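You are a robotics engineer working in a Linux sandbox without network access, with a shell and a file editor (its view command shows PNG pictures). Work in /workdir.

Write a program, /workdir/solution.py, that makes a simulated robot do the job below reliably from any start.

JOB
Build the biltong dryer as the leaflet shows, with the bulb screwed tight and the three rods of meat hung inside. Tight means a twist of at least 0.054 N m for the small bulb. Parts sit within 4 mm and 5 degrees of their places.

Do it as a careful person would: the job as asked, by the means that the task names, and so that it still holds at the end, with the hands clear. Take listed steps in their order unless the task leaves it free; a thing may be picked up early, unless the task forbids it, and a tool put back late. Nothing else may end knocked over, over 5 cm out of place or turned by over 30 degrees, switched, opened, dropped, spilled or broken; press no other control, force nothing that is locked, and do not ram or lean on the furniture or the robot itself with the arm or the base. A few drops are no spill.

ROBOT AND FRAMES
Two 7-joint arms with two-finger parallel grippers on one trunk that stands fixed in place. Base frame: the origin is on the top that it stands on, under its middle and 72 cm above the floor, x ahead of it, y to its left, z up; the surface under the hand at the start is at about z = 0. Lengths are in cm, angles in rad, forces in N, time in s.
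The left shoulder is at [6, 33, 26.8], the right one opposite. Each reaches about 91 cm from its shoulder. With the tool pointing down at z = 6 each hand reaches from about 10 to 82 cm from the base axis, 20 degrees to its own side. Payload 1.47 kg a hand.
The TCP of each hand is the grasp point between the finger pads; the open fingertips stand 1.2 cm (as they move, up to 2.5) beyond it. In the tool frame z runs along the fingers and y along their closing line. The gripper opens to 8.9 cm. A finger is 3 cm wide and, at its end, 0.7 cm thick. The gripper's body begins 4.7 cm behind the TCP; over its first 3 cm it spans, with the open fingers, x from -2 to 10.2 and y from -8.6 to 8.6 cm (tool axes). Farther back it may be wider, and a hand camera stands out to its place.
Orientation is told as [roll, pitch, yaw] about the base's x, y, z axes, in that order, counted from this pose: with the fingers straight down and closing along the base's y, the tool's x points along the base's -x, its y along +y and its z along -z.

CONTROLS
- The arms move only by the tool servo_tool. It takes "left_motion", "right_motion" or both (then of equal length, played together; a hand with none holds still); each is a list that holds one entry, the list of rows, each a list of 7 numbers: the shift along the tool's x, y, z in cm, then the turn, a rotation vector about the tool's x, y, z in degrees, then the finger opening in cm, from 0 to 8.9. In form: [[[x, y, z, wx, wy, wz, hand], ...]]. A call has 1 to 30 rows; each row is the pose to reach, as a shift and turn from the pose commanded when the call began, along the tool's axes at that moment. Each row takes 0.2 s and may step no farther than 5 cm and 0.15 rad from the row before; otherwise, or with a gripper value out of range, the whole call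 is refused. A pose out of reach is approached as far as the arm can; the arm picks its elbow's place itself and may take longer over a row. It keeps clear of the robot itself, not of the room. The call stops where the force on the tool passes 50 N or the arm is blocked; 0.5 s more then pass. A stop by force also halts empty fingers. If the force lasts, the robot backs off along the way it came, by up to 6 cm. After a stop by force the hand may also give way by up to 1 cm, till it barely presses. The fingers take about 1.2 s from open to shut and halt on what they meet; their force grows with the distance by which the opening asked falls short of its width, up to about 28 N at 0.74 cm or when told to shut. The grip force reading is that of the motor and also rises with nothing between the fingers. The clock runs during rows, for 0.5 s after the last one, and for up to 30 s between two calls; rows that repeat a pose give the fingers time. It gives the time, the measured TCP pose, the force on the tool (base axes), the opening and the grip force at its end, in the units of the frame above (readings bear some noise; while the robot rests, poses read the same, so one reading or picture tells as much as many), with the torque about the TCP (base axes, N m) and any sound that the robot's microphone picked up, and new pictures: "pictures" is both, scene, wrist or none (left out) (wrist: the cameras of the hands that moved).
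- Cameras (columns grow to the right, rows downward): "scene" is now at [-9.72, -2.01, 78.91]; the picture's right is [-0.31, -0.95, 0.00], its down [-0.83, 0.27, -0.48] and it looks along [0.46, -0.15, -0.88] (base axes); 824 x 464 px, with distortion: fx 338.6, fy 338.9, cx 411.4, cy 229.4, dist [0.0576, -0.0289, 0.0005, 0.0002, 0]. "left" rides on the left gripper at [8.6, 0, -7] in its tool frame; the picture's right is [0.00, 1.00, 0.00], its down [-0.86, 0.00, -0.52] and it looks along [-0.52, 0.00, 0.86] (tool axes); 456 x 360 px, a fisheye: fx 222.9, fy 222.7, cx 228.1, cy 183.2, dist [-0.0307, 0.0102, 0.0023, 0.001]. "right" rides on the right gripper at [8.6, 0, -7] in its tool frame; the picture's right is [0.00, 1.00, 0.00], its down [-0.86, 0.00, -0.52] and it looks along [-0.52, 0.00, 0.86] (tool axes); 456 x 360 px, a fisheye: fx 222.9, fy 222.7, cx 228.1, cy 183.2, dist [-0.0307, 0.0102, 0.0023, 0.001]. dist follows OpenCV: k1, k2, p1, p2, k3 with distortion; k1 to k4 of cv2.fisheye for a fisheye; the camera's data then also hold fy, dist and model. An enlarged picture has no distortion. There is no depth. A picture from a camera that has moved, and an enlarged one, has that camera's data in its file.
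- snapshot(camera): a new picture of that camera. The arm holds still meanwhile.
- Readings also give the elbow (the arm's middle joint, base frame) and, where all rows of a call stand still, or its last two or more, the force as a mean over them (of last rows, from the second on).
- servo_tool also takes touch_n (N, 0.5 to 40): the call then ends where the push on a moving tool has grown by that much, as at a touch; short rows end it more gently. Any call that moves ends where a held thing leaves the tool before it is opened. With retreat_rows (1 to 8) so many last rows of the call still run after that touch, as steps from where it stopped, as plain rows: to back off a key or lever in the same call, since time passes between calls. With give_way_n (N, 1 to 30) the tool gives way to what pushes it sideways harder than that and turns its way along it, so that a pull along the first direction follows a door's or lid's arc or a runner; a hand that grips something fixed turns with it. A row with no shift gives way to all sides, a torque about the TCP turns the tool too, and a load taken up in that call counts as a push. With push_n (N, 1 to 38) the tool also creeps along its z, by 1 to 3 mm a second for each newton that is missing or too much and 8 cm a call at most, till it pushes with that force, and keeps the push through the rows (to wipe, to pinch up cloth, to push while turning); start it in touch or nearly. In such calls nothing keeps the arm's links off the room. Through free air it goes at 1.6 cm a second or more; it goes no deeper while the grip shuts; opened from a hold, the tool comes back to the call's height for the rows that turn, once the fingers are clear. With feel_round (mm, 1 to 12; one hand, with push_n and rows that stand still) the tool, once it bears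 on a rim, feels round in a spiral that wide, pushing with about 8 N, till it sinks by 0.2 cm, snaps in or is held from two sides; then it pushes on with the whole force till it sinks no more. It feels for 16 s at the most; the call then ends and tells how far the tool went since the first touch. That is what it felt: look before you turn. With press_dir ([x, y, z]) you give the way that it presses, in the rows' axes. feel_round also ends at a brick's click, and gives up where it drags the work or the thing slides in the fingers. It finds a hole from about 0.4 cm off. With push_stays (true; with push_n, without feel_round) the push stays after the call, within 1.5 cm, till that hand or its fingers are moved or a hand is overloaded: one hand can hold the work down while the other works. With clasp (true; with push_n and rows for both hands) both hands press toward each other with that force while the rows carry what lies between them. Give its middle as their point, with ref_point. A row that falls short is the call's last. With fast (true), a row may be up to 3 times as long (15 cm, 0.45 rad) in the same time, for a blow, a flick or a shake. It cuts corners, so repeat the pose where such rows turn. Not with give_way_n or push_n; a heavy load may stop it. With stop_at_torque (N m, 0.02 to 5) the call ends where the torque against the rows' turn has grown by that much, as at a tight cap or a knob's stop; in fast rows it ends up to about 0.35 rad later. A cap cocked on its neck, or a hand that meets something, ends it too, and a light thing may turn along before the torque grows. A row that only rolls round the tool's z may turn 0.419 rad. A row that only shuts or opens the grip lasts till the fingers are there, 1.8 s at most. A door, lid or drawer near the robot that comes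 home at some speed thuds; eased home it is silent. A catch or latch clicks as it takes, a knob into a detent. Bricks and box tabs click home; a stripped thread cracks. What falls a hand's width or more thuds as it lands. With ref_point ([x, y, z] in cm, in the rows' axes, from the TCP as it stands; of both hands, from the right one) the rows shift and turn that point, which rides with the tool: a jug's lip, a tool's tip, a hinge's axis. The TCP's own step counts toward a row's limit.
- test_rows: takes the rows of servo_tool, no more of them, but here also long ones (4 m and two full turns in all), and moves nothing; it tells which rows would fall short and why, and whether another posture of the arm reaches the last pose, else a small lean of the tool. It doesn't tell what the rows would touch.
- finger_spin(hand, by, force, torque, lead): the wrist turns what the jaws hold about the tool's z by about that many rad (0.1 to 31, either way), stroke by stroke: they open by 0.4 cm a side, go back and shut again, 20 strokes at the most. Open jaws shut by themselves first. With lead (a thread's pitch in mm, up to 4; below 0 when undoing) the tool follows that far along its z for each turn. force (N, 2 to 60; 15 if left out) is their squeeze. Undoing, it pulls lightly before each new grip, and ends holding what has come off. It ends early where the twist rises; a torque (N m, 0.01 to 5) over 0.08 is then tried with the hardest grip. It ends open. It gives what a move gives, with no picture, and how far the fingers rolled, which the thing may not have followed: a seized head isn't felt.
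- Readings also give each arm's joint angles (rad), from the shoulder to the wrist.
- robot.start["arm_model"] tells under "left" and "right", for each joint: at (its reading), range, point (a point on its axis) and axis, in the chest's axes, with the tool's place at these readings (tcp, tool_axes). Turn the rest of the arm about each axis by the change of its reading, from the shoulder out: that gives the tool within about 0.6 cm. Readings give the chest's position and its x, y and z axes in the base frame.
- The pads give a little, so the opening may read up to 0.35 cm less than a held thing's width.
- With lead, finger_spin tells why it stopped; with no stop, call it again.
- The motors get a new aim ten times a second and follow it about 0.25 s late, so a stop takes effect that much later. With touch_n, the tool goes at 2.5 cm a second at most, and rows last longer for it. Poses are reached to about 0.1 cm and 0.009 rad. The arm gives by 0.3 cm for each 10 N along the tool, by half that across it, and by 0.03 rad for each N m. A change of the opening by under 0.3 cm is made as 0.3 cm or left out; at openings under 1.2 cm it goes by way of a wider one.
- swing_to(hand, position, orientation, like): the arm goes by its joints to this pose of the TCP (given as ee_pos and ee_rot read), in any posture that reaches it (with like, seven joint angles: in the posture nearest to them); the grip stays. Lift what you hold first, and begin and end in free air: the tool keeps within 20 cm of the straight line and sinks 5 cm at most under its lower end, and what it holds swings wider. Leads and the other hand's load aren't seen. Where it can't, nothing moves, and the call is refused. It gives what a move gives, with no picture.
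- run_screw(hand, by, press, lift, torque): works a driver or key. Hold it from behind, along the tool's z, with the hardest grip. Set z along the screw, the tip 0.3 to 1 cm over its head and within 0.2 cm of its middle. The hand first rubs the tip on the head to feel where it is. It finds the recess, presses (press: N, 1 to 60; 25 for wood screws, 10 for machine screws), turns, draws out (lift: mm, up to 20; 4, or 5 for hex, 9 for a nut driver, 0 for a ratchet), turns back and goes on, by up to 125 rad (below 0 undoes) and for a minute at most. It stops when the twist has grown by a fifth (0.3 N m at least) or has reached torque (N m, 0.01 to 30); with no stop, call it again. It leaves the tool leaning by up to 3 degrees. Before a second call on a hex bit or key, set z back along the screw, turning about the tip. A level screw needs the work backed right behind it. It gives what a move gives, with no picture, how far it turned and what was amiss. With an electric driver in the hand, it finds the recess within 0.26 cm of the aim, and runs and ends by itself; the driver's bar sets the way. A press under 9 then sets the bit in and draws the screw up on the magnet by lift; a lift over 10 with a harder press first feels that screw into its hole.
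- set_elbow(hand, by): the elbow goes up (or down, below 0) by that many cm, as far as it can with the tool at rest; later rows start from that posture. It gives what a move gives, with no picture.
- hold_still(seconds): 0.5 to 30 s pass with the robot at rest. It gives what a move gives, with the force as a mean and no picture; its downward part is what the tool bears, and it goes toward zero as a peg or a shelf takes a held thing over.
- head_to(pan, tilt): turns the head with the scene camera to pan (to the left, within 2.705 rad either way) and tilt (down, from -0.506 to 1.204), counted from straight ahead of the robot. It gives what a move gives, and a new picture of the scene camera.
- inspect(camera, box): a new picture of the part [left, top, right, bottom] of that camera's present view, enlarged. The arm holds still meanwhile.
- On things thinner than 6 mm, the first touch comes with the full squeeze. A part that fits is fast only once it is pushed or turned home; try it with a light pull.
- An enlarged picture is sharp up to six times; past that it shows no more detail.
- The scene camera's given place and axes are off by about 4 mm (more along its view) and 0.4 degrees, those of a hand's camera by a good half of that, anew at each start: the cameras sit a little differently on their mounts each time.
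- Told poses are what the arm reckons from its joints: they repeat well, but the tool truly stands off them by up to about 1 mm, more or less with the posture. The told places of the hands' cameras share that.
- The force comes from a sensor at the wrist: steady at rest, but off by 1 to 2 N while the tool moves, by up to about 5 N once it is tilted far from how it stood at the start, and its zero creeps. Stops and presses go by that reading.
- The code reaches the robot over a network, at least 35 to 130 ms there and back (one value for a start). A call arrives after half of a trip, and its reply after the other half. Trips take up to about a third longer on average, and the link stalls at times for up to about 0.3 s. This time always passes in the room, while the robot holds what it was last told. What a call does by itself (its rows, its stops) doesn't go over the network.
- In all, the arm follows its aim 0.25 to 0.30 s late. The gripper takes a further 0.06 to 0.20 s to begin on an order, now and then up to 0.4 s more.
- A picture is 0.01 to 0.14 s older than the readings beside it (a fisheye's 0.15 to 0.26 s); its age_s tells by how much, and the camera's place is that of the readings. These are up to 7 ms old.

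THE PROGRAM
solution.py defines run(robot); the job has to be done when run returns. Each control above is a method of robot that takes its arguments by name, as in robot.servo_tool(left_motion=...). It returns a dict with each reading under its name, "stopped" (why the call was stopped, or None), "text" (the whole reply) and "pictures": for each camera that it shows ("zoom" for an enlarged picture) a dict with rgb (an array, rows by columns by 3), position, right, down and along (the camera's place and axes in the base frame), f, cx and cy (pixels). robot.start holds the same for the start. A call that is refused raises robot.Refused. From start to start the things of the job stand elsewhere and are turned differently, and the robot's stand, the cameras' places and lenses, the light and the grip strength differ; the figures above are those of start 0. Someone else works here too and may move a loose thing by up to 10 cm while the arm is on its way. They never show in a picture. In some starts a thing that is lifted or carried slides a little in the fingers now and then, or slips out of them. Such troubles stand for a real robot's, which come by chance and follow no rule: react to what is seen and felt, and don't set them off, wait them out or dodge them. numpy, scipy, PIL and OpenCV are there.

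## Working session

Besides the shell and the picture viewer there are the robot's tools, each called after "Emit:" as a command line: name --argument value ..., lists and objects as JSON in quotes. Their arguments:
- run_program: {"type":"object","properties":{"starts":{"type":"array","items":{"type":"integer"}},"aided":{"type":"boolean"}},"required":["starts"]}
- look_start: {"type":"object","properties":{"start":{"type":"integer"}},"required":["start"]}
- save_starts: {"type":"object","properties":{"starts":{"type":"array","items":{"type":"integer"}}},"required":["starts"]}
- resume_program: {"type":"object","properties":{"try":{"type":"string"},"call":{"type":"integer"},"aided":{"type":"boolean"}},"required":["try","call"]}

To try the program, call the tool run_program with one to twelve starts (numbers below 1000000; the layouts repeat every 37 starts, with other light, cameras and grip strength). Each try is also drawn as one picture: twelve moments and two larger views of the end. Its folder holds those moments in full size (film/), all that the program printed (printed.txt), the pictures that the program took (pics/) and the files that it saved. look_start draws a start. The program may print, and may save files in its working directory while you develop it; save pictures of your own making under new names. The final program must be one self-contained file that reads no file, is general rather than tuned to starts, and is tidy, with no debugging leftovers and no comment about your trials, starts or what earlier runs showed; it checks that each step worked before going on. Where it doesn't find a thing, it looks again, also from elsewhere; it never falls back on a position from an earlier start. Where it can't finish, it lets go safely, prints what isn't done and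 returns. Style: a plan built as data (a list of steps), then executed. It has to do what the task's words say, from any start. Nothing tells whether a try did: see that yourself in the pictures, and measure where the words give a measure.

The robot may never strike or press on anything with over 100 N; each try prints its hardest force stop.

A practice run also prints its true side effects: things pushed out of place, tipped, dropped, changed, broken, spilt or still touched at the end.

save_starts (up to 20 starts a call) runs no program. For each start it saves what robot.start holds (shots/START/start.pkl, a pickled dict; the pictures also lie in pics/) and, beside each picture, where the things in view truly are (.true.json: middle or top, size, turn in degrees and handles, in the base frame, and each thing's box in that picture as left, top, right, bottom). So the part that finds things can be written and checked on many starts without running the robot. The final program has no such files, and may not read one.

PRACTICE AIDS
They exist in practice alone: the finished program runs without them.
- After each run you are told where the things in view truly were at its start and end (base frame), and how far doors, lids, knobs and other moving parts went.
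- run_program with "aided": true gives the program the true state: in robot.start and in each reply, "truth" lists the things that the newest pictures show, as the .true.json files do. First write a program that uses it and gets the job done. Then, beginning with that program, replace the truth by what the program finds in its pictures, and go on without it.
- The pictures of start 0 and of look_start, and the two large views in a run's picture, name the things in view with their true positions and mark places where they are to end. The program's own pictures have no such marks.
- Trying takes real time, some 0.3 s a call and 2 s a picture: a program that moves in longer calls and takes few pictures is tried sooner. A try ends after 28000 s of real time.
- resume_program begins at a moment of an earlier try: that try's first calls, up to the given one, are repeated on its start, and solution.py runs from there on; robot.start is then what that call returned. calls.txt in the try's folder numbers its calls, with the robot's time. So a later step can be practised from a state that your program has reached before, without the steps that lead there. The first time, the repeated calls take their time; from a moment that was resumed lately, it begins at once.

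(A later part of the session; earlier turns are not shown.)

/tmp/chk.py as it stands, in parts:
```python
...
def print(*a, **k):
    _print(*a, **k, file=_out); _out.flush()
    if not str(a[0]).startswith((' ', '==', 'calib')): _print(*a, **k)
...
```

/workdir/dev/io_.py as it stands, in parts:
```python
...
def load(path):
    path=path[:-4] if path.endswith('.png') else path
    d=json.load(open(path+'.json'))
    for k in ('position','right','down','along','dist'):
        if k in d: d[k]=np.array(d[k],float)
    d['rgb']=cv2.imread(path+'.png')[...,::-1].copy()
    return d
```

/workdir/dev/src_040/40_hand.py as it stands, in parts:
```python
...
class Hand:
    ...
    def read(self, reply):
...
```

```bash
cd /workdir && dev/final.sh && cp -r src dev/src_046 && cat src/45_kinds.py src/50_bench.py src/40_hand.py src/90_run.py
```

```text
 1851 10313 87419 solution.py
0


# ---------------------------------------------------------------- kinds of things

FLAT = (1, 1, 0.05, 0.002, 0.002, 0.05)
LOOSE = (1, 1, 0.4, 0.12, 0.12, 0.1)
SEATED = (0.4, 0.4, 0.15, 0.02, 0.02, 0.02)
TIPPING_STEP = 0.15


@dataclass(eq=False)
class Kind:
    """turns is how often the shape repeats in a full turn (0: round); a holder has contents, with their poses in it;
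    match is the least rating at which such a thing counts as found; tipping is how far it may be tipped about its
    x and y and still be taken."""
    name: str
    shape: Shape
    turns: int
    doubt: tuple
    floor: float = 0.0
    contents: tuple = ()
    match: float = 0.085
    tipping: tuple = (0.0, 0.0)

    @property
    def top(self):
        return shift(z=self.shape.corners[:, 2].max())

    @property
    def flip(self):
        """The change that stands such a thing on its head, or back on its feet."""
        return self.top @ turn(y=PI)

    def likenesses(self):
        """The turns that leave such a thing looking the same."""
        count = self.turns or 24
        return [turn(z=2 * PI * k / count) for k in range(count)]

    def nearest_alike(self, pose, other):
        """Of the poses that look like this one, the one turned most like the other."""
        return min((pose @ likeness for likeness in self.likenesses()),
                   key=lambda alike: np.linalg.norm(difference(alike, other)[3:]))

    def attitudes(self):
        """How such a thing may lie tipped after a fall."""
        about_x, about_y = (round(most / TIPPING_STEP) for most in self.tipping)
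        poses = []
        for i, j in itertools.product(range(-about_x, about_x + 1), range(-about_y * (self.turns == 1), about_y + 1)):
            if 0 < math.hypot(i, j) < max(about_x, about_y) + 0.5:
                lean = turn(i * TIPPING_STEP, j * TIPPING_STEP)
                corners = apply(lean, self.shape.corners)
                poses.append(shift(*-corners[:, :2].mean(axis=0), -corners[:, 2].min()) @ lean)
        return poses


BASE = Kind('base', base_shape(), 2, FLAT)
BULB = Kind('bulb', bulb_shape(), 0, SEATED)
GUARD = Kind('guard', guard_shape(), 0, LOOSE, MAT / 2, tipping=(0, PI))
DISH = Kind('dish', dish_shape(), 2, LOOSE, MAT / 2, tipping=(1.65, 1.2))
BOARD = Kind('end board', board_shape(), 1, SEATED, tipping=(0.3, 1.05))
PANE = Kind('pane', pane_shape(), 2, SEATED, tipping=(0.3, 1.05))
ROD = Kind('rod', rod_shape(), 2, (0.4, 0.4, 0.15, 0.02, 0, 0.02))
LID = Kind('lid', lid_shape(), 2, (1, 1, 0.4, 0.04, 0.04, 0.1), MAT, tipping=(0.9, 0.9))
FAN = Kind('fan', fan_shape(), 0, LOOSE, MAT / 2, tipping=(0, PI))
LEAFLET = Kind('leaflet', leaflet_shape(), 1, FLAT)
RACK = Kind('rack', rack_shape(), 1, FLAT, match=0.07, contents=(
    (BULB, shift(-4.4, -4.0, 0.8)), (PANE, shift(1.0, 0, MAT)), (PANE, shift(5.2, 0, MAT)),
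    (BOARD, shift(9.6, 0, MAT)), (BOARD, shift(14.2, 0, MAT))))
STAND = Kind('rod stand', stand_shape(), 1, FLAT, match=0.07, contents=tuple(
    (ROD, shift(x, 0, 3.6)) for x in (5.0, 9.2, 13.4)))


class Thing(Body):
    """Its riders stand in or on it and go where it goes. Its guesses are where searches for it have ended so far."""

    def __init__(self, kind, pose=np.eye(4), holder=None):
        super().__init__(kind.shape, pose)
        self.kind, self.holder, self.tried_grips, self.guesses = kind, holder, [], []
        self.built = self.lost = self.handled = False
        self.riders = [Thing(member, pose @ seat, self) for member, seat in kind.contents]

    def doubt(self, spread):
        super().doubt(spread)
        if spread is not FIXED and not self.kind.turns:
            self.spread[5] = 0

    @property
    def corners(self):
        return apply(self.pose, self.shape.corners)

    @property
    def group(self):
        return [self] + self.riders

    def whole(self):
        """A stand-in that has the shape of this thing with its riders."""
        stand_in = copy.copy(self)
        stand_in.shape = Shape()
        for member in self.group:
            stand_in.shape.include(member.shape, inverse(self.pose) @ member.pose)
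        stand_in.doubt(self.kind.doubt)
        return stand_in

    def suppose(self, pose):
        """Puts a stand-in at the pose, to be fitted from there."""
        self.pose = pose
        self.doubt(LOOSE if tipped(pose) else self.kind.doubt)

    def odds(self, pose):
        """How likely it is there: less so tipped, far from where it fell, or where it has been sought in vain."""
        letdowns = sum(distance(pose, guess) < 2.5 and alignment(pose, guess) > 0.85 for guess in self.guesses)
        rolled = np.linalg.norm(pose[:2, 3] - self.pose[:2, 3]) if self.handled and not self.guesses else 0.0
        return 0.5 ** (tipped(pose) + letdowns) / (1 + (rolled / 20) ** 2)

    def move_to(self, pose):
        motion = pose @ inverse(self.pose)
        for member in self.group:
            member.pose = motion @ member.pose

    def ride(self, holder):
        if self.holder:
            self.holder.riders.remove(self)
        if holder:
            holder.riders.append(self)
        self.holder = holder


# ---------------------------------------------------------------- the bench: what stands where

TABLE = ((-2, 72), (-78, 78))
TABLE_TOP, WALL = block(200, 200, -10, 0), block(200, 10, 0, 100, y=-10)
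PARKED, OVER_ALL, OVER_PARTS = 36.0, 31.0, 22.0
WALL_BEHIND_STAND, WALL_BESIDE_BASE = 17.5, 53.0
# Ways round: how far to go straight at first, and how far to swing out.
DETOURS = ((0, 0), (0, -7), (0, -14), (10, 0), (0, 8))
SLACK = (0.04, 0.04, 0.04, 0.001, 0.001, 0.001)
WANTED = (RACK, STAND, LEAFLET, LID, FAN, DISH, DISH, GUARD)
# Views for the left hand, mirrored for the right: offset from the base's middle, bearing, elevation, distance.
FIRST_VIEWS = (((0, 0, 2), -1.3, 1.1, 32), ((0, 27, 0), -PI / 2, 1.15, 41), ((20, 36, 0), 0, 1.2, 41),
               ((-2, 38, 0), PI / 2, 1.3, 41), ((0, 0, 2), 1.3, 1.0, 32))
MORE_VIEWS = (((-10, 25, 0), 0, 1.05, 43), ((30, 40, 0), -PI / 2, 1.3, 41), ((5, 55, 0), -0.8, 1.2, 41),
              ((-12, 55, 0), 0, 1.05, 43), ((10, 25, 0), 0.8, 1.3, 41))


class GiveUp(Exception):
    """The job cannot go on."""


class Mishap(Exception):
    """This attempt at a step has failed."""


def robot_mounts():
    shape = Shape()
    for y in (33, -33):
        shape.lathe((6.5, 0), (6.5, 1.2), frame=shift(6, y))
        shape.lathe((4.8, 1.2), (4.8, 32), frame=shift(6, y))
    shape.lathe((5.2, 0), (5.2, 4.6))
    shape.solids += [block(10, 3, 4.5, 9.2, x=-2.3), Solid(rectangle(2.2, 1.8, 9) + rectangle(2.2, 1.8, 72, x=-13))]
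    return Body(shape, np.eye(4))


def as_told(picture):
    """The same picture, with nothing about its camera left to adjust."""
    return Picture(picture.data, Estimate(picture.mount.pose), None, picture.screens)


class Bench:
    def __init__(self, robot):
        self.robot = robot
        self.hands = [Hand(robot, 'left'), Hand(robot, 'right')]
        self.scene = Camera(robot, 'scene', (0.5, 0.5, 1.0, 0.008, 0.008, 0.008))
        self.mounts = robot_mounts()
        self.wall = TABLE[1][0]
        self.base = Thing(BASE)
        self.things = []
        self.safe_height = OVER_ALL

    def all(self, kind):
        return [thing for thing in self.things if thing.kind is kind]

    def other(self, hand):
        return self.hands[1 - self.hands.index(hand)]

    def scenery(self, *without):
        return [self.mounts] + [thing for thing in self.things if thing not in without]

    def obstacles(self, hand, *without):
        placed = [entry for body in self.scenery(*without) for entry in body.placed()]
        return as_obstacles(placed + self.other(hand).arm() + [(np.eye(4), TABLE_TOP), (shift(y=self.wall), WALL)])

    def take(self, camera, points=None):
        return camera.take(points, [entry for hand in self.hands for entry in hand.arm()])

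    def routes(self, hand, start, goal, points, obstacles):
        """Ways to the goal on which the points, riding with the tool, pass everything: low and roomy ones first."""
        for margin in (1.5, 0.5):
            detours = list(DETOURS if distance(start, goal) > 15 else DETOURS[:1])
            for height in max(self.safe_height, min(start[2, 3], goal[2, 3])) + np.arange(0, 40, 2.0):
                for detour in list(detours):
                    rise, across, fall = hand.way(start, goal, height, *detour)
                    tested = [across[-1], *across[bool(detour[0]):]]
                    if clearance(points, tested, obstacles, margin + 0.1, margin) > margin:
                        detours.remove(detour)
                        yield [start] + rise + across + fall

    def ways(self, hand, goal, points, obstacles):
        """The routes from here that the arm can make."""
        return filter(hand.reaches, self.routes(hand, hand.aim, goal, points, obstacles))

    def travel(self, hand, goal, points, obstacles):
        """Follows the first way to the goal; where the arm gets stuck after all, goes back and follows the next."""
        for way in self.ways(hand, goal, points, obstacles):
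            if hand.cruise(way, self.wall):
                return True
            say(hand, '   travel stop')  #DBG
            if not ((hand.fell_short or hand.blocked) and hand.retrace(way)):
                break
        print('   travel not possible', hand.side, where(goal @ inverse(DOWN)))  #DBG
        return False

    def visit(self, hand, goal):
        """Takes the empty hand to a pose. Returns whether it got there."""
        return self.travel(hand, goal, gripper_skin(hand.opening), self.obstacles(hand))

    def view(self, hand, offset, bearing, elevation, reach):
        target = self.base.pose[:3, 3] + np.multiply(offset, (1, hand.outward, 1))
        return self.visit(hand, hand.viewpoint(target, bearing * hand.outward, elevation, reach))

    def park(self, hand):
        """Puts the hand aside, high up, where its camera sees the base between the fingers, and unwinds the arm."""
        x, y = self.base.pose[:2, 3] + (0, 35 * hand.outward)
        aheads = [hand.shoulder[0] + math.sqrt(max(radius ** 2 - (y - hand.shoulder[1]) ** 2, 18 ** 2))
                  for radius in (28, 32, 37)]
        goals = [tool_pose((ahead, y, PARKED), math.atan2(-35 * hand.outward, x - ahead), -0.35) for ahead in aheads]
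        there = any(separation(hand.pose, goal, 15) < 3 for goal in goals)
        if not (there or any(self.visit(hand, goal) for goal in goals)):
            hand.line(shift(z=max(0.0, PARKED - hand.aim[2, 3])) @ hand.aim)
            if hand.pose[2, 3] < OVER_ALL or not hand.swing(goals[0]):
                raise GiveUp(f'the {hand.side} hand cannot get out of the way')
        if hand.wound and hand.swing(hand.aim):
            hand.raise_elbow()
        if hand.opening != OPEN:
            hand.grip(OPEN)

    def seek(self, thing, pictures, area=TABLE, attitudes=()):
        """Puts the thing where it matches the pictures best, clear of all others, upright or in one of the attitudes.
        Returns whether it matches anywhere."""
        kind, stand_in, scenery = thing.kind, thing.whole(), self.scenery(*thing.group)
        others = as_obstacles([entry for body in scenery for entry in body.placed()])
        upper = kind.shape.skin[kind.shape.skin[:, 2] > 0.6 * kind.shape.skin[:, 2].max()]
        footprint = np.vstack([upper * (1, 1, share) + (0, 0, 0.8) for share in (0.4, 1.0)])
        spots = search(stand_in.shape, pictures, scenery, area, kind.floor, kind.turns, attitudes)
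        spots.sort(key=lambda spot: -spot[0])
        twins = [other.pose @ kind.top for other in self.all(kind) if other is not thing]
        spots = [(score, pose) for score, pose in spots if all(distance(pose @ kind.top, twin) > 3 for twin in twins)]
        matches, lengthwise = [], (0, 0.15 * kind.shape.corners[:, 1].max(), 0, 0, 0, 0)
        # A tipped thing leans on others, and is so easily imagined that it has to fit better.
        for is_tipped, count, overlap, least in ((False, 3, 0.05, 0.0), (True, 24, 1.0, 0.42)):
            possible = ((score, pose) for score, pose in spots if tipped(pose) == is_tipped and score > kind.match
                        and clearance(footprint, [pose], others, 0.0) > -overlap)
            for score, pose in itertools.islice(possible, count):
                stand_in.suppose(pose)
                adjust([stand_in], pictures, scenery, WIDE)
                share = locate(stand_in, pictures, lengthwise, scenery, 1, 0)
                print('   cand', kind.name, '%.2f %.2f' % (score, share), where(stand_in.pose))  #DBG
                buried = is_tipped and clearance(kind.top[None, :3, 3] / 2, [stand_in.pose], others) < 0
                if score * share > kind.match and share > least and not buried:
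                    matches.append((thing.odds(stand_in.pose) * score * share ** 2, stand_in.pose))
        if matches:
            thing.move_to(kind.nearest_alike(max(matches, key=lambda match: match[0])[1], thing.pose))
            self.things += [member for member in thing.group if member not in self.things]
        return bool(matches)

    def landings(self, thing):
        """How a thing may have come to rest after a fall: upright on something near, or tipped, on the table or on
        something low."""
        tops, grounds = {2}, {0}
        for pose, solid in (entry for other in self.things if other not in thing.group for entry in other.placed()):
            corners = apply(pose, solid.corners)
            (*low, _), (*high, top) = corners.min(axis=0), corners.max(axis=0)
            aside = np.abs(np.clip(thing.pose[:2, 3], low, high) - thing.pose[:2, 3]).max()
            if aside < 8 and 2 < top < OVER_PARTS:
                tops.add(round(top - thing.kind.floor))
            if aside < 1 and 2 < top < 4 and solid.radius > 8:
                grounds.add(round(top - thing.kind.floor))
        return ([shift(z=top) for top in sorted(tops)]
                + [shift(z=ground) @ attitude for ground in grounds for attitude in thing.kind.attitudes()])

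    def find_base(self):
        for pan, tilt_down in ((None, None), (0.0, 1.1), (-0.5, 1.0), (0.5, 1.0)):
            if pan is not None:
                self.scene.point(pan, tilt_down)
            if self.seek(self.base, [as_told(self.take(self.scene))], ((10, 60), (-45, 45))):
                return
        raise GiveUp('the base is nowhere to be seen')

    def calibrate(self, pictures):
        """Finds how the cameras sit on their mounts, from their views of the base."""
        base = self.base
        base.doubt(FLAT)
        for span in (2.4, 2.4, 0.8):
            for picture in pictures:
                seen, view = Body(base.shape, base.pose, (1, 1, 1, 0.008, 0.008, 0.02)), as_told(picture)
                locate(seen, [view], (span, span, span, 0, 0, 0), tries=4)
                picture.slack = Estimate(np.eye(4), SLACK)
                picture.slack.pose = inverse(view.pose) @ base.pose @ inverse(seen.pose) @ view.pose
            adjust([base], pictures)
            print('calib', where(base.pose), [('%.2f' % support(base, [p])[0], np.abs(difference(np.eye(4), p.slack.pose)[:3]).max().round(2).item()) for p in pictures])  #DBG
        for estimate in (base, self.scene.mount, *(hand.camera.mount for hand in self.hands)):
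            estimate.doubt(FIXED)

    def tour(self, views):
        """Lets each hand look round its side. Returns the close pictures of the base and the wide ones."""
        close, wide = [], []
        self.park(self.hands[1])
        for hand in self.hands:
            for offset, bearing, elevation, reach in views:
                if self.view(hand, offset, bearing, elevation, reach):
                    if reach < 35:
                        close.append(self.take(hand.camera, self.base.corners))
                    else:
                        wide.append(self.take(hand.camera))
            self.park(hand)
            close.append(self.take(hand.camera, self.base.corners))
        return close + [self.take(self.scene, self.base.corners)], wide + [self.take(self.scene)]

    def fence(self):
        """Allows for a wall on the right, just beyond the things that stand there."""
        stands = self.all(STAND)
        wall = stands[0].pose[1, 3] - WALL_BEHIND_STAND if stands else self.base.pose[1, 3] - WALL_BESIDE_BASE
        self.wall = min(wall, *(thing.corners[:, 1].min() - 0.3 for thing in self.things))

    def survey(self):
        self.find_base()
        self.fence()
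        close, wide = self.tour(FIRST_VIEWS)
        self.calibrate(close)
        missing = [thing for thing in map(Thing, WANTED) if not self.seek(thing, wide)]
        self.fence()
        if missing:
            wide += self.tour(MORE_VIEWS)[1]
            for thing in missing:
                self.seek(thing, wide)
            self.fence()
        self.safe_height = 0.0 if all(map(self.all, (RACK, STAND, LEAFLET))) else OVER_ALL


# ---------------------------------------------------------------- cameras and arms

INNERMOST, INNERMOST_VIEW = 22.0, 26.0
LOWEST_WRIST = 16.0
WOUND = 1.0
ELBOW_ROOM, ELBOW_DRIFT = 14.0, 0.7


class Camera:
    def __init__(self, robot, name, doubt):
        self.robot, self.name = robot, name
        self.mount = Estimate(np.eye(4), doubt)
        self.lens = Picture(robot.start['pictures'][name], self.mount)
        self.told = self.lens.told

    def box_round(self, points):
        """The box of the present view that holds the points."""
        rows, columns = self.lens.rgb.shape[:2]
        size = np.array([columns, rows])
        pixels = np.clip(self.lens.pixels(apply(inverse(self.told @ self.mount.pose), points)), 0, size)
        half = np.maximum(np.ptp(pixels, axis=0) / 2, size / 12)
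        middle = np.clip((pixels.min(axis=0) + pixels.max(axis=0)) / 2, half, size - half)
        return [int(value) for value in (*(middle - half), *(middle + half))]

    def point(self, pan, tilt_down):
        """Turns the head that carries this camera."""
        self.told = Picture(self.robot.head_to(pan=pan, tilt=tilt_down)['pictures'][self.name], self.mount).told

    def take(self, points=None, screens=()):
        """A picture of the whole view, or one enlarged round the points."""
        if points is None:
            data = self.robot.snapshot(camera=self.name)['pictures'][self.name]
        else:
            data = self.robot.inspect(camera=self.name, box=self.box_round(points))['pictures']['zoom']
        return Picture(data, self.mount, None, screens)


class Hand:
    """One arm with its gripper. Its aim is the pose last commanded, its pose the one measured."""

    def __init__(self, robot, side):
        self.robot, self.side = robot, side
        self.outward = 1 if side == 'left' else -1
        self.shoulder = np.array([6.0, 33.0 * self.outward])
        self.camera = Camera(robot, side, (0.25, 0.25, 0.5, 0.005, 0.005, 0.005))
        self.camera_place = inverse(self.told_pose(robot.start)) @ self.camera.told
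        self.opening = OPEN
        self.read(robot.start)
        self.aim = self.pose

    def told_pose(self, reply):
        rotation = Rotation.from_euler('xyz', reply[self.side + '_ee_rot']).as_matrix()
        return make_pose(reply[self.side + '_ee_pos'], rotation) @ DOWN

    def read(self, reply):
        self.reply = reply
        self.pose = self.told_pose(reply)
        self.camera.told = self.pose @ self.camera_place
        self.width = reply[self.side + '_grip_width']
        self.joints = reply[self.side + '_joint angles']
        self.elbow = np.array(reply[self.side + '_elbow'])
        self.fell_short = any('out of reach' in key for key in reply)
        self.blocked = 'blocked' in (reply.get('stopped') or '')
        if any('leant' in key for key in reply): print('LEANT', [key for key in reply if 'leant' in key], self.elbow, self.joints)  #DBG

    def placed(self):
        return [(self.pose, solid) for solid in gripper_solids(round(float(np.clip(self.width, 0, OPEN)), 1))]

    def arm(self):
        """The hand, the forearm and the upper arm as solids."""
        ball = np.array(circle(6, 0, 8) + circle(4, 4.5, 8) + circle(4, -4.5, 8))
        ends = (apply(self.pose, (0, 0, -28)), (*self.shoulder, 27))
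        links = [Solid(np.vstack([ball + self.elbow, ball + end])) for end in ends]
        return self.placed() + [(np.eye(4), link) for link in links]

    def motion(self, poses):
        rows, last = [], np.zeros(3)
        for pose in poses:
            change = difference(self.aim, pose)
            either_way = (change[3:], change[3:] - 2 * PI * unit(change[3:]))
            last = min(either_way, key=lambda vector: np.linalg.norm(vector - last))
            rows.append([*map(float, change[:3]), *map(float, np.degrees(last)), float(self.opening)])
        return {self.side + '_motion': [rows]}

    def follow(self, poses, **options):
        """Moves through the poses; returns whether nothing stopped the hand."""
        poses = [row for start, end in zip([self.aim, *poses], poses) for row in straight(start, end, 4.8)]
        for first in range(0, len(poses), 30):
            batch = poses[first:first + 30]
            self.read(self.robot.servo_tool(**self.motion(batch), **options))
            error = difference(batch[-1], self.pose)
            stopped = self.reply['stopped'] or self.fell_short
            strayed = np.linalg.norm(error[:3]) > 0.15 or np.linalg.norm(error[3:]) > 0.01
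            self.aim = self.pose if stopped or strayed else nudged(batch[-1], 0.3 * error)
            if stopped:
                return False
        return True

    def retrace(self, poses):
        """Goes back to the first of the poses from wherever among them the hand is."""
        nearest = np.argmin([separation(self.aim, pose, 10) for pose in poses])
        return self.line(poses[max(nearest - 1, 0)]) and self.follow(poses[:nearest][::-1])

    def line(self, goal, step=3.0, **options):
        return self.follow(straight(self.aim, goal, step), **options)

    def grip(self, opening):
        self.opening = opening
        self.follow([self.aim])

    @property
    def wound(self):
        """Whether the upper arm has turned so far about itself that the shoulder may come to its end."""
        return abs(self.joints[2]) > WOUND

    def raise_elbow(self, allowed=0.4):
        """Keeps the arm from winding up, as long as that can be done with the tool at rest."""
        if allowed < abs(self.joints[2]) < PI / 2:
            self.read(self.robot.set_elbow(hand=self.side, by=30))
            print('   elbow', self.side, self.elbow, self.joints[2], self.reply['stopped'])  #DBG

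    def cruise(self, poses, wall):
        """Follows poses through free air. The elbow drifts sideways as the wrist rolls, so near the wall, which lies
        at that y, it is raised again every few rows."""
        while poses:
            count = int(np.clip((self.elbow[1] - wall - 4) / ELBOW_DRIFT, 5, 30))
            if not self.follow(poses[:count]):
                return False
            poses = poses[count:]
            if self.elbow[1] - wall < ELBOW_ROOM: print('   near wall %.1f' % (self.elbow[1] - wall), self.joints[2], count)  #DBG
            if self.elbow[1] - wall < ELBOW_ROOM:
                self.raise_elbow(0.1)
        self.raise_elbow()
        return True

    def swing(self, goal):
        """Goes by the joints into the arm's plain posture at the goal, straying on the way. Returns whether it went."""
        bearing, _, _, roll, _, _ = self.polar(goal)
        plain = [-self.outward * bearing, -0.6, 0.0, 2.2, 0.0, 1.5, self.outward * (roll - PI)]
        angles = Rotation.from_matrix((goal @ inverse(DOWN))[:3, :3]).as_euler('xyz')
        print('   swing', self.side, self.joints)  #DBG
        try:
            self.read(self.robot.swing_to(hand=self.side, position=goal[:3, 3].tolist(), orientation=angles.tolist(),
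                                          like=list(map(float, plain))))
        except self.robot.Refused:
            print('   swung not')  #DBG
            return False
        self.aim = self.pose
        print('   swung', self.joints, self.reply['stopped'])  #DBG
        return not self.reply['stopped']

    def polar(self, pose):
        """Bearing and radius from the shoulder, height, the wrist's roll and the two leans."""
        x, y = pose[:2, 3] - self.shoulder
        bearing, yaw = math.atan2(y, x), heading(pose @ inverse(DOWN))
        leans = rotvec(pose @ inverse(DOWN) @ turn(z=-yaw))[:2]
        return np.array([bearing, math.hypot(x, y), pose[2, 3], (yaw - bearing) % (2 * PI), *leans])

    def strain(self, pose):
        """How awkward a pose is for the wrist and the shoulder; infinite where it is hopeless."""
        roll, wrist = self.polar(pose)[3], apply(pose, (0, 0, -25))
        radius = np.linalg.norm(wrist[:2] - self.shoulder)
        if min(roll, 2 * PI - roll) < 0.3 or not 19 < radius < 76 or wrist[2] < LOWEST_WRIST:
            return math.inf
        return 1.5 * max(0.0, abs(roll - PI) - 2.1) + 0.15 * max(0.0, 26 - radius, radius - 68)

    def viewpoint(self, target, bearing, elevation, reach):
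        """The pose that puts the camera on that bearing and elevation from the target, clear of the fingers, but so far
        from the shoulder that the elbow does not stick out behind."""
        eye = np.add(target, reach * np.array([math.cos(bearing) * math.cos(elevation),
                                               math.sin(bearing) * math.cos(elevation), math.sin(elevation)]))
        pose = shift(*eye) @ tool_pose((0, 0, 0), bearing + PI, elevation - 1.25) @ shift(-8.6, 0, 7)
        outwards = pose[:2, 3] - self.shoulder
        return shift(*unit(outwards) * max(0.0, INNERMOST_VIEW - np.linalg.norm(outwards))) @ pose

    def sweep(self, start, goal, bulge=0.0):
        """Poses round the shoulder from start to goal, bulging outwards by so much, that never roll the wrist
        through its stop."""
        first, last = self.polar(start), self.polar(goal)
        close_by = np.linalg.norm(start[:2, 3] - self.aim[:2, 3]) < 12
        if close_by and np.allclose(start[:3, :3], self.aim[:3, :3], atol=0.05):
            roll = PI + self.outward * self.joints[6]
            first[3] = roll + wrap(first[3] - roll)
        span = last - first
        length = math.hypot(span[0] * (max(first[1], last[1]) + max(bulge, 0)), abs(span[1]) + PI * abs(bulge), span[2])
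        count = max(1, math.ceil(max(length / 4.0, math.hypot(span[0] + span[3], span[4], span[5]) / 0.13)))
        poses = []
        for share in np.arange(1, count + 1) / count:
            bearing, radius, z, roll, lean_x, lean_y = first + share * span
            radius = max(radius + bulge * math.sin(PI * share), min(radius, INNERMOST))
            place = self.shoulder + radius * np.array([math.cos(bearing), math.sin(bearing)])
            poses.append(shift(*place, z) @ turn(lean_x, lean_y) @ turn(z=bearing + roll) @ DOWN)
        return poses

    def way(self, start, goal, height, lead, bulge):
        """Straight up to the height, lead cm towards the goal, on round the shoulder, and straight down."""
        above_start, above_goal = (shift(z=max(0.0, height - pose[2, 3])) @ pose for pose in (start, goal))
        ahead = shift(*lead * unit(above_goal[:2, 3] - above_start[:2, 3])) @ above_start
        across = [above_start] + straight(above_start, ahead, 2.0) + self.sweep(ahead, above_goal, bulge)
        return straight(start, above_start, 4.0), across, [above_goal] + straight(above_goal, goal, 4.0)

    def reaches(self, poses):
        picks = np.unique(np.linspace(0, len(poses) - 1, 30).round().astype(int))
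        reply = self.robot.test_rows(**self.motion([poses[k] for k in picks]))
        if 'every row is in reach' not in reply['text']: print('   no reach:', str([v for k, v in reply.items() if 'short' in k])[:150])  #DBG
        return 'every row is in reach' in reply['text']


def run(robot):
    builder, steps = Builder(robot), list(PLAN)
    try:
        builder.survey()
        while steps:
            builder.perform(steps[0])
            steps.pop(0)
        print('The dryer is built.')
    except Exception as reason:
        print(f'Stopped: {reason}. Not done: {"; ".join(step.name for step in steps)}.')
    builder.stand_back()
```

```bash
cd /workdir && cat dev/t60.py; cat dev/body.py; cat dev/spy.py; cat dev/body_damp3.py; cat dev/body_drop3.py; cat dev/st.py dev/fake.py dev/ed.py
```

```text
exec(open('/workdir/dev/st.py').read())
import glob,json,re
def measure(ims,pixel):
    L=[cv2.GaussianBlur(im.astype(np.float32),(0,0),1.5)/im.mean() for im in ims]
    D=np.ptp(L,axis=0).max(axis=2)
    return D,[2*ndimage.distance_transform_edt(D>t).max()*pixel for t in (0.08,0.12,0.17,0.25)]
if __name__=='__main__':
    run='runs/047_start117'
    F=sorted(glob.glob(run+'/pics/*zoom*.png'))
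    L=[l for l in open(run+'/log.txt') if 'swing' in l]
    out=[]; show=[]
    for k,l in enumerate(L):
        ims=[cv2.imread(f) for f in F[4*k:4*k+4]]
        f=json.load(open(F[4*k][:-4]+'.json')); f=f.get('f') or f.get('fx')
        D,m=measure(ims,80/f)
        t=eval(re.findall(r'\[\d, \d, \d, \d\]',l)[0])
        out.append((max(t),sum(t),t,np.round(m,2)))
        if k in (1,3,7,10): show+=[cv2.resize(x,None,fx=.7,fy=.7) for x in (ims[0],np.clip(D*600,0,255).astype(np.uint8)[...,None].repeat(3,2))]; print(k,t)
    for o in sorted(out,key=lambda o:o[:2]): print(*o[2:])
    sheet(show,2)
FIRST, LAST, STATE = %s, %s, %r
class _Counter:
    def __init__(s, robot): s._r = robot; s.n = 0; s.start = robot.start; s.Refused = robot.Refused
    def __getattr__(s, k):
        f = getattr(s._r, k)
        def g(**kw):
            s.n += 1; return f(**kw)
        return g
def _dump(b, name):
    import sys
    ids = {id(t): k for k, t in enumerate(b.things)}
    st = dict(things=[(t.kind.name, t.pose, t.built, ids.get(id(t.holder))) for t in b.things], wall=b.wall, calls=b.robot.n, start=b.robot.start, told=b.scene.told,
              mounts=[c.mount.pose for c in (b.scene, b.hands[0].camera, b.hands[1].camera)], hands=[(h.aim, h.opening, h.reply) for h in b.hands])
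    _pickle.dump(st, open(name, 'wb'))
def _load(robot, name):
    st = _pickle.load(open(name, 'rb')); robot.start = st['start']; robot.n = st['calls']; b = Builder(robot)
    kinds = {k.name: k for k in (BASE, BULB, GUARD, DISH, BOARD, PANE, ROD, LID, FAN, LEAFLET, RACK, STAND)}
    for n, pose, place, _ in st['things']:
        t = Thing(kinds[n], pose); t.riders = []; t.built = place is not None and place is not False; b.things.append(t)
    for t, (_, _, _, h) in zip(b.things, st['things']):
        if h is not None: t.ride(b.things[h])
    b.base = b.all(BASE)[0]; b.wall = st['wall'] if 'wall' in st else st['room'][1][:, 1].max()
    for c, m in zip((b.scene, b.hands[0].camera, b.hands[1].camera), st['mounts']): c.mount.pose = m; c.mount.doubt(FIXED)
    for h, (aim, op, rep) in zip(b.hands, st['hands']): h.aim, h.opening = aim, op; h.read(rep)
    b.safe_height = 0.0; b.scene.told = st.get('told', b.scene.told)
    return b
def run(robot):
    import time
    robot = _Counter(robot)
    if STATE: b = _load(robot, '/workdir/runs/' + STATE + '/state_%%02d.pkl' %% FIRST)
    else:
        b = Builder(robot); b.survey()
        for t in b.things: print(' ',t.kind.name, where(t.pose))
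    for k in range(FIRST, LAST):
        _dump(b, 'state_%%02d.pkl' %% k); print('== step', k, PLAN[k].name, 'calls', robot.n, 'cpu %%.0f' %% time.process_time(), [h.joints[2] for h in b.hands]); _TAG[0] = str(k)
        try: b.perform(PLAN[k])
        except GiveUp as e: print('GIVE UP', k, e); b.stand_back(); return
    _dump(b, 'state_%%02d.pkl' %% LAST); print('== end calls', robot.n)
    if LAST == len(PLAN): b.stand_back()


import pickle as _pickle
_LOG = []
_take = Camera.take
def _spy_take(self, points=None, screens=()):
    p = _take(self, points, screens)
    _LOG.append(dict(camera=self.name, data={k: v for k, v in p.data.items()}, tag=_TAG[0], mount=self.mount.pose.copy(),
                     screens=[(a,b.corners) for a,b in screens], hands={h.side: (h.pose.copy(), h.width) for h in _HANDS}))
    with open('shot_%03d.pkl' % len(_LOG), 'wb') as f: _pickle.dump(_LOG[-1], f)
    p.number = len(_LOG)
    return p
Camera.take = _spy_take
_HANDS = []; _TAG = ['']
_init = Hand.__init__
def _spy_init(self, *a):
    _init(self, *a); _HANDS[:] = [h for h in _HANDS if h.side != self.side] + [self]
Hand.__init__ = _spy_init
np.set_printoptions(precision=3, suppress=True, linewidth=200)
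def say(h, tag=''):
    r = h.reply; s = h.side
    print(tag, r['time_s'], r[s + '_ee_pos'], 'F', r[s + '_contact_force'], 'T', r[s + '_ft_torque'], 'w', h.width, (r['stopped'] or '').split('): ')[-1][:40],
          [str(v)[:200] for k, v in r.items() if 'reach' in k] or '', h.joints if any('reach' in k for k in r) else '')
def where(p): return '(%.2f %.2f %.2f y%.1f t%.1f)' % (*p[:3, 3], math.degrees(heading(p)), math.degrees(tilt(p)))

_out = open('log.txt', 'w')
_print = print
def print(*a, **k):
    _print(*a, **k, file=_out); _out.flush()
    if not str(a[0]).startswith((' ', '==', 'calib')): _print(*a, **k)
def tilt(pose): return math.acos(np.clip(pose[2, 2], -1, 1))
def swing(b, robot, rod, tag):
    rows, layers = [], []
    box = b.scene.box_round(np.vstack([rod.corners + m for m in (-1.0, 1.0)]))
    for k in range(4):
        r = robot.inspect(camera='scene', box=box)
        T = r['truth']['things'] if isinstance(r['truth'], dict) else r['truth']
        t = min((t for t in T if 'rod of' in t['name']), key=lambda t: abs(t['centre'][0] - rod.pose[0, 3]))
        rows.append(t['tilt']); p = Picture(r['pictures']['zoom'], b.scene.mount)
        layers.append(cv2.GaussianBlur(p.rgb, (0, 0), 1.5) / p.rgb.mean()); time.sleep(0.1)
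    pixel = distance(p.pose, rod.pose) / p.data['f']
    D = np.ptp(layers, axis=0).max(axis=2)
    print('  swing', tag, rows, ['%.2f' % (np.count_nonzero(D > t) * pixel ** 2) for t in (0.17, 0.3)])
def run(robot):
    robot = _Counter(robot)
    b = _load(robot, '/workdir/runs/' + STATE + '/state_11.pkl')
    hand = b.hands[1]
    rod = sorted(b.all(ROD), key=lambda t: t.pose[0, 3])[1]
    rest = pinch(apply(rod.pose, rod.kind.top[:3, 3]), 0.0, heading(hand.aim @ inverse(DOWN)))
    swing(b, robot, rod, 'start')
    for trial, variant in enumerate('ABCD' * 6):
        hand.line(shift(z=0.5) @ rest, 3.0)
        hand.line(shift(z=-0.5) @ rest, 0.25, touch_n=4.0 if variant != 'D' else 8.0)
        if variant == 'C': hand.line(shift(z=-0.15) @ hand.aim)
        if variant != 'A': hand.read(robot.hold_still(seconds=2))
        f = hand.reply['right_contact_force']
        if variant == 'A': hand.line(shift(z=0.4) @ hand.aim, 0.1)
        hand.line(shift(z=HOVER) @ hand.aim, 4.0)
        swing(b, robot, rod, '%s %s' % (variant, f))
class _Counter:
    def __init__(s, robot): s._r = robot; s.n = 0; s.start = robot.start; s.Refused = robot.Refused; s.truth = {}
    def __getattr__(s, k):
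        f = getattr(s._r, k)
        def g(**kw):
            s.n += 1; r = f(**kw)
            if r.get('truth') and r.get('pictures'):
                T = r['truth']; s.last = T['things'] if isinstance(T, dict) else T
            return r
        return g
def _dump(b, name):
    ids = {id(t): k for k, t in enumerate(b.things)}
    st = dict(things=[(t.kind.name, t.pose, t.built, ids.get(id(t.holder))) for t in b.things], wall=b.wall, calls=b.robot.n, start=b.robot.start, told=b.scene.told,
              mounts=[c.mount.pose for c in (b.scene, b.hands[0].camera, b.hands[1].camera)], hands=[(h.aim, h.opening, h.reply) for h in b.hands])
    _pickle.dump(st, open(name, 'wb'))
def run(robot):
    robot = _Counter(robot); b = Builder(robot); b.survey()
    seed = int(abs(robot.start['left_ee_pos'][0] * 100)); dice = np.random.default_rng(seed)
    script = [(4, 1), (5, 1), (6, 1), (7, 1)]
    armed = [False]; cruise = Hand.cruise; seek = b.seek
    def dropping(hand, way, wall):
        if not (armed[0] and b.carried and b.carried.hand is hand): return cruise(hand, way, wall)
        armed[0] = False; move = b.carried
        far = [np.linalg.norm(p[:2, 3] - way[0][:2, 3]) for p in way]
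        h, dx = dice.uniform(5, 14), dice.choice((-1, 1)) * dice.uniform(0.2, 0.8)
        way = [shift(z=h * k / 4) @ way[0] for k in (1, 2, 3)] + [shift(dx, 0, h + k) @ way[0] for k in (0, 0.2, 0.4, 0.6)]; at = 5
        part = way[:at + 2]
        if len(part) > 30: hand.follow(part[:-30]); at -= len(part) - 30; part = part[-30:]
        m = hand.motion(part)
        for r in m[hand.side + '_motion'][0][max(0, at - 1):]: r[6] = min(OPEN, move.hold.width + 1.5)
        hand.read(robot.servo_tool(**m)); hand.aim = hand.pose; hand.opening = min(OPEN, move.hold.width + 1.5)
        hand.line(shift(z=3) @ hand.aim); hand.grip(0.0); hand.line(shift(z=-1) @ hand.aim)
        return False
    def seeking(thing, *a):
        ok = seek(thing, *a)
        print('FOUND' if ok else 'NOT FOUND', thing.kind.name, where(thing.pose), [(t['centre'], t['tilt']) for t in robot.last if t['name'].endswith(thing.kind.name)], 'shot', len(_LOG), 'call', robot.n)
        return ok
    Hand.cruise = dropping; b.seek = seeking
    for k, drop in script:
        armed[0] = bool(drop); _dump(b, 'state_%02d.pkl' % k); print('== step', k, PLAN[k].name, 'calls', robot.n); _TAG[0] = str(k)
        try:
            b.perform(PLAN[k])
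            if drop: print('RECOVERED', k)
        except GiveUp as e:
            print('GIVE UP', k, e); b.stand_back()
            return
            b.things = [t for t in b.things if t.built or t.kind is not PLAN[k].kind or not t.handled]; b.safe_height = 16.0
    b.stand_back()
exec(open('/workdir/dev/eng.py').read())
KINDS={k.name: k for k in (BASE, BULB, GUARD, DISH, BOARD, PANE, ROD, LID, FAN, LEAFLET, RACK, STAND)}
def state(run,k):
    st=pickle.load(open(f'/workdir/runs/{run}/state_{k:02d}.pkl','rb')); things=[]
    for n,pose,place,_ in st['things']:
        t=Thing(KINDS[n],pose); t.riders=[]; t.built=place is not None and place is not False; things.append(t)
    for t,(_,_,_,h) in zip(things,st['things']):
        if h is not None: t.ride(things[h])
    return things
def shot(run,k): return pickle.load(open(f'/workdir/runs/{run}/shot_{k:03d}.pkl','rb'))
exec(open('/workdir/dev/st.py').read())
def say(*a): pass
class Fake:
    Refused=RuntimeError
    def test_rows(s,**k): return {'text':'every row is in reach'}
def builder(run,k):
    st=pickle.load(open(f'/workdir/runs/{run}/state_{k:02d}.pkl','rb')); r=Fake(); r.start=st['start']; b=Builder(r)
    b.things=state(run,k); b.base=b.all(BASE)[0]; b.wall=st['wall'] if 'wall' in st else st['room'][1][:, 1].max()
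    for c, m in zip((b.scene, b.hands[0].camera, b.hands[1].camera), st['mounts']): c.mount.pose = m; c.mount.doubt(FIXED)
    for h,(aim,op,rep) in zip(b.hands,st['hands']): h.aim,h.opening=aim,op; h.read(rep)
    b.safe_height=0.0
    def park(h):
        x,y=b.base.pose[:2,3]+(0,35*h.outward); ahead=6+math.sqrt(max(28**2-(y-h.shoulder[1])**2,18**2))
        h.aim=h.pose=tool_pose((ahead,y,36),math.atan2(-35*h.outward,x-ahead),-0.35); h.elbow=np.array([0,40*h.outward,55.])
    b.park=park
    return b
def sub(f,a,b):
    s=open('/workdir/src/'+f).read(); assert s.count(a)==1,(f,a,s.count(a)); open('/workdir/src/'+f,'w').write(s.replace(a,b))
def span(f,a,b,new):
    s=open('/workdir/src/'+f).read(); assert s.count(a)==1,(f,a,s.count(a)); i=s.index(a); j=s.index(b,i) if b else len(s); open('/workdir/src/'+f,'w').write(s[:i]+new+s[j:])
```

```bash
cd /workdir && cat > dev/t61.py <<'E'
exec(open('/workdir/dev/st.py').read())
import glob,json,re
def measure(ims,pixel):
    L=[cv2.GaussianBlur(im.astype(np.float32),(0,0),1.5)/im.mean() for im in ims]
    D=np.ptp(L,axis=0).max(axis=2)
    return D,[np.count_nonzero(D>t)*pixel**2 for t in (0.12,0.17,0.25)]
run='runs/047_start117'
F=sorted(glob.glob(run+'/pics/*zoom*.png'))
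L=[l for l in open(run+'/log.txt') if 'swing' in l]
out=[]
for k,l in enumerate(L):
    ims=[cv2.imread(f) for f in F[4*k:4*k+4]]
    f=json.load(open(F[4*k][:-4]+'.json')); f=f.get('f') or f.get('fx')
    t=eval(re.findall(r'\[\d, \d, \d, \d\]',l)[0])
    out.append((max(t),sum(t),t,np.round(measure(ims,80/f)[1],2),np.round(measure(ims[1:],80/f)[1],2),np.round(measure(ims[2:],80/f)[1],2)))
for o in sorted(out,key=lambda o:o[:2]): print(*o[2:])
E
python3 dev/t61.py; grep -h -E "stirs|steadied" runs/046_start*/log.txt | head -80
```

```text
[0, 0, 0, 0] [17.05 13.35 10.98] [3.56 1.94 1.02] [2.07 0.81 0.33]
[0, 0, 0, 0] [15.11 11.26  9.19] [6.66 4.53 2.94] [0.17 0.   0.  ]
[0, 0, 0, 0] [12.36  8.74  6.64] [5.17 4.09 2.93] [1.96 0.86 0.23]
[0, 0, 0, 0] [10.42  7.26  5.27] [4.78 3.73 2.59] [1.84 1.03 0.09]
[0, 0, 1, 0] [13.71 11.69 10.17] [7.44 5.55 3.96] [0.51 0.1  0.  ]
[0, 0, 1, 0] [9.86 8.29 6.89] [4.9  3.66 2.63] [0.42 0.3  0.17]
[0, 1, 0, 1] [23.24 14.73  9.18] [6.87 3.89 2.29] [1.49 0.5  0.12]
[0, 1, 1, 1] [19.92 13.73 10.5 ] [10.35  6.07  3.76] [2.31 0.86 0.34]
[1, 0, 1, 1] [18.85 11.01  6.59] [6.76 3.63 1.97] [1.71 0.79 0.41]
[1, 0, 1, 1] [12.82  9.62  7.55] [6.13 3.78 2.18] [2.21 0.89 0.39]
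[1, 1, 0, 1] [16.72 11.87  8.9 ] [7.64 4.77 2.83] [2.9  1.14 0.55]
[1, 1, 0, 1] [11.6   8.6   6.74] [5.99 3.93 2.39] [1.19 0.57 0.35]
[1, 0, 1, 1] [14.66 11.9   9.99] [5.02 2.79 1.78] [1.68 0.78 0.48]
[1, 0, 1, 1] [9.52 6.63 4.58] [6.37 3.93 2.31] [2.18 0.95 0.47]
[1, 1, 1, 1] [19.06 13.6  10.53] [8.53 4.3  2.21] [5.08 2.09 0.88]
[1, 1, 2, 0] [17.4  11.33  8.36] [9.01 4.09 1.87] [2.83 1.41 0.74]
[0, 2, 1, 1] [19.74 14.65 11.44] [11.48  6.7   3.99] [2.81 0.99 0.28]
[0, 2, 2, 1] [16.28  9.98  6.86] [12.28  6.69  3.96] [0.35 0.03 0.  ]
[2, 0, 2, 2] [14.18  6.84  2.69] [9.01 3.7  1.52] [5.02 2.03 0.73]
[2, 2, 1, 2] [18.43 12.27  8.22] [12.11  6.86  3.32] [7.9  3.88 1.68]
[1, 2, 3, 1] [21.8  13.84  8.71] [19.23 11.73  6.97] [2.56 0.93 0.31]
[2, 2, 1, 3] [14.76  9.3   6.26] [10.07  5.11  2.09] [7.02 3.38 1.61]
[3, 3, 2, 3] [18.6  11.3   6.48] [15.38  8.49  4.31] [10.48  5.25  2.29]
[2, 4, 2, 3] [22.97 14.63  8.49] [14.88  7.7   3.16] [4.49 2.17 1.28]
[4, 1, 5, 2] [29.28 19.44 12.18] [20.86 12.23  5.93] [9.99 4.56 1.45]
   steadied -0.01 708.4 [34.67, 6.96, 17.64] F [0.2, -0.5, -0.2] T [0.07, 0.02, -0.01] w 0.0 the force on the tool changed by as much  
   stirs 0.54 131
   steadied -0.02 774.1 [28.17, 6.93, 17.64] F [-0.1, -0.4, -0.4] T [0.03, 0.0, -0.02] w 0.0 the force on the tool changed by as much  
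   stirs 5.82 149
   steadied 0.00 783.1 [28.21, 6.93, 17.66] F [0.2, -1.2, -0.4] T [0.14, 0.04, -0.01] w 0.0 the force on the tool changed by as much  
   stirs 5.21 153
   steadied -0.03 791.9 [28.21, 6.89, 17.63] F [0.2, -0.5, -0.5] T [0.06, 0.01, -0.01] w 0.0 the force on the tool changed by as much  
   stirs 4.19 157
   steadied -0.04 852.0 [31.39, 6.86, 17.63] F [0.3, -1.1, -0.6] T [0.17, 0.02, -0.01] w 0.0 the force on the tool changed by as much  
   stirs 0.85 175
   steadied 0.01 711.4 [34.6, -13.33, 17.63] F [-0.5, 0.0, 0.4] T [-0.01, -0.05, -0.01] w 0.0 the force on the tool changed by as much  
   stirs 0.35 134
   steadied 0.03 776.0 [28.09, -13.38, 17.63] F [-0.1, -0.4, 0.5] T [0.06, 0.0, 0.0] w 0.0 the force on the tool changed by as much  
   stirs 0.74 152
   steadied -0.01 836.8 [31.35, -13.36, 17.63] F [-0.4, -0.5, 0.5] T [0.09, -0.08, 0.0] w 0.0 the force on the tool changed by as much  
   stirs 2.19 170
   steadied 0.01 845.8 [31.36, -13.46, 17.65] F [-0.2, -0.5, 0.0] T [0.07, -0.05, 0.0] w 0.0 the force on the tool changed by as much  
   stirs 1.27 174
   steadied 0.02 611.2 [34.55, -13.27, 17.64] F [0.2, -0.2, 0.8] T [0.03, 0.04, 0.04] w 0.0 the force on the tool changed by as much  
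   stirs 0.03 121
   steadied 0.00 673.2 [28.09, -13.36, 17.65] F [0.5, -0.1, 1.2] T [0.01, 0.04, 0.03] w 0.0 the force on the tool changed by as much  
   stirs 0.24 139
   steadied 0.04 732.9 [31.25, -13.37, 17.63] F [-0.3, -0.2, 1.4] T [0.01, -0.03, 0.02] w 0.0 the force on the tool changed by as much  
   stirs 1.03 157
   steadied 0.05 621.9 [29.32, -8.26, 17.67] F [-0.3, -0.1, 1.0] T [0.05, -0.02, 0.01] w 0.0 the force on the tool changed by as much  
   stirs 0.82 121
   steadied 0.04 684.8 [22.78, -8.21, 17.63] F [0.3, 0.1, 0.8] T [0.01, 0.01, 0.01] w 0.0 the force on the tool changed by as much  
   stirs 2.77 139
   steadied 0.06 693.3 [22.88, -8.2, 17.65] F [0.0, -0.3, 1.1] T [0.04, 0.0, 0.01] w 0.0 the force on the tool changed by as much  
   stirs 3.23 143
   steadied 0.04 701.8 [22.88, -8.24, 17.63] F [0.2, -0.7, 1.4] T [0.07, -0.02, 0.01] w 0.0 the force on the tool changed by as much  
   stirs 1.30 147
   steadied -0.01 762.7 [26.16, -8.16, 17.65] F [0.6, 0.2, 1.0] T [-0.02, 0.05, 0.01] w 0.0 the force on the tool changed by as much  
   stirs 8.65 165
   steadied -0.03 771.1 [26.04, -8.22, 17.63] F [0.3, -0.3, 0.7] T [0.02, 0.04, 0.01] w 0.0 the force on the tool changed by as much  
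   stirs 0.63 169
   steadied -0.01 672.8 [34.44, -13.25, 17.61] F [1.0, -0.3, 0.1] T [0.07, 0.13, -0.01] w 0.0 the force on the tool changed by as much  
   stirs 5.02 129
   steadied -0.04 681.3 [34.42, -13.25, 17.58] F [1.3, 0.2, -0.1] T [-0.01, 0.15, 0.0] w 0.0 the force on the tool changed by as much  
   stirs 0.59 133
   steadied -0.04 742.4 [28.18, -13.24, 17.62] F [0.9, 0.0, -0.2] T [0.0, 0.12, 0.0] w 0.0 the force on the tool changed by as much  
   stirs 0.50 151
   steadied -0.07 804.9 [31.39, -13.17, 17.62] F [0.7, -0.3, -0.1] T [0.0, 0.12, -0.01] w 0.0 the force on the tool changed by as much  
   stirs 0.01 169
   steadied 0.14 617.0 [29.39, -18.26, 17.63] F [-0.2, 0.3, 0.4] T [-0.07, -0.04, 0.02] w 0.0 the force on the tool changed by as much  
   stirs 11.59 124
   steadied 0.13 625.2 [29.36, -18.3, 17.62] F [-0.3, -0.1, 0.7] T [-0.03, -0.09, 0.01] w 0.0 the force on the tool changed by as much  
   stirs 0.74 128
   steadied 0.07 685.2 [22.95, -18.32, 17.6] F [-0.5, -0.5, 0.7] T [0.05, -0.09, 0.01] w 0.0 the force on the tool changed by as much  
   stirs 5.57 146
   steadied 0.09 693.8 [23.0, -18.33, 17.62] F [-0.4, 0.0, 0.8] T [0.02, -0.09, 0.01] w 0.0 the force on the tool changed by as much  
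   stirs 2.36 150
   steadied 0.10 702.3 [22.98, -18.3, 17.63] F [-0.3, 0.1, 0.8] T [0.01, -0.08, 0.01] w 0.0 the force on the tool changed by as much  
   stirs 3.01 154
   steadied 0.07 762.1 [26.12, -18.37, 17.63] F [-0.2, 0.4, 0.2] T [-0.09, -0.04, -0.01] w 0.0 the force on the tool changed by as much  
   stirs 6.38 172
   steadied 0.04 770.5 [26.07, -18.35, 17.6] F [-0.1, 0.0, 1.1] T [-0.06, -0.08, 0.01] w 0.0 the force on the tool changed by as much  
   stirs 6.18 176
   steadied 0.07 778.9 [26.13, -18.37, 17.63] F [-0.1, 0.2, 1.4] T [-0.09, -0.12, 0.01] w 0.0 the force on the tool changed by as much  
   stirs 9.47 180
   steadied 0.00 621.8 [29.3, -13.12, 17.59] F [0.3, 0.4, 0.2] T [-0.08, -0.01, 0.0] w 0.0 the force on the tool changed by as much  
   stirs 0.35 121
   steadied -0.06 685.4 [22.89, -13.12, 17.6] F [-0.4, 0.7, 0.4] T [-0.12, -0.04, 0.0] w 0.0 the force on the tool changed by as much  
   stirs 1.51 139
   steadied -0.11 751.1 [26.11, -13.12, 17.59] F [-0.1, 0.5, -0.1] T [-0.08, -0.03, -0.01] w 0.0 the force on the tool changed by as much  
   stirs 2.84 157
   steadied -0.11 759.9 [26.12, -13.17, 17.59] F [-0.4, 0.9, -0.5] T [-0.13, -0.08, 0.0] w 0.0 the force on the tool changed by as much  
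   stirs 1.37 161
   steadied 0.16 618.8 [34.49, -13.39, 17.71] F [0.5, -0.1, 1.2] T [0.03, 0.1, 0.0] w 0.0 the force on the tool changed by as much  
   stirs 9.50 124
   steadied 0.14 627.1 [34.59, -13.4, 17.69] F [0.7, -0.4, 0.5] T [0.07, 0.04, -0.01] w 0.0 the force on the tool changed by as much  
   stirs 0.75 128
   steadied 0.12 691.0 [28.09, -13.4, 17.72] F [0.5, -0.3, 0.9] T [0.13, 0.07, -0.01] w 0.0 the force on the tool changed by as much  
   stirs 0.95 146
   steadied -0.01 750.3 [31.27, -13.31, 17.69] F [0.6, -0.2, 0.9] T [0.02, 0.05, -0.01] w 0.0 the force on the tool changed by as much  
   stirs 3.02 164
   steadied 0.00 758.7 [31.21, -13.26, 17.7] F [0.4, -0.5, 0.8] T [0.09, 0.06, -0.01] w 0.0 the force on the tool changed by as much  
   stirs 1.40 168
   steadied 0.06 685.7 [34.47, 1.5, 17.66] F [-0.2, 0.2, 0.2] T [-0.03, 0.0, -0.01] w 0.0 the force on the tool changed by as much  
   stirs 1.84 130
```

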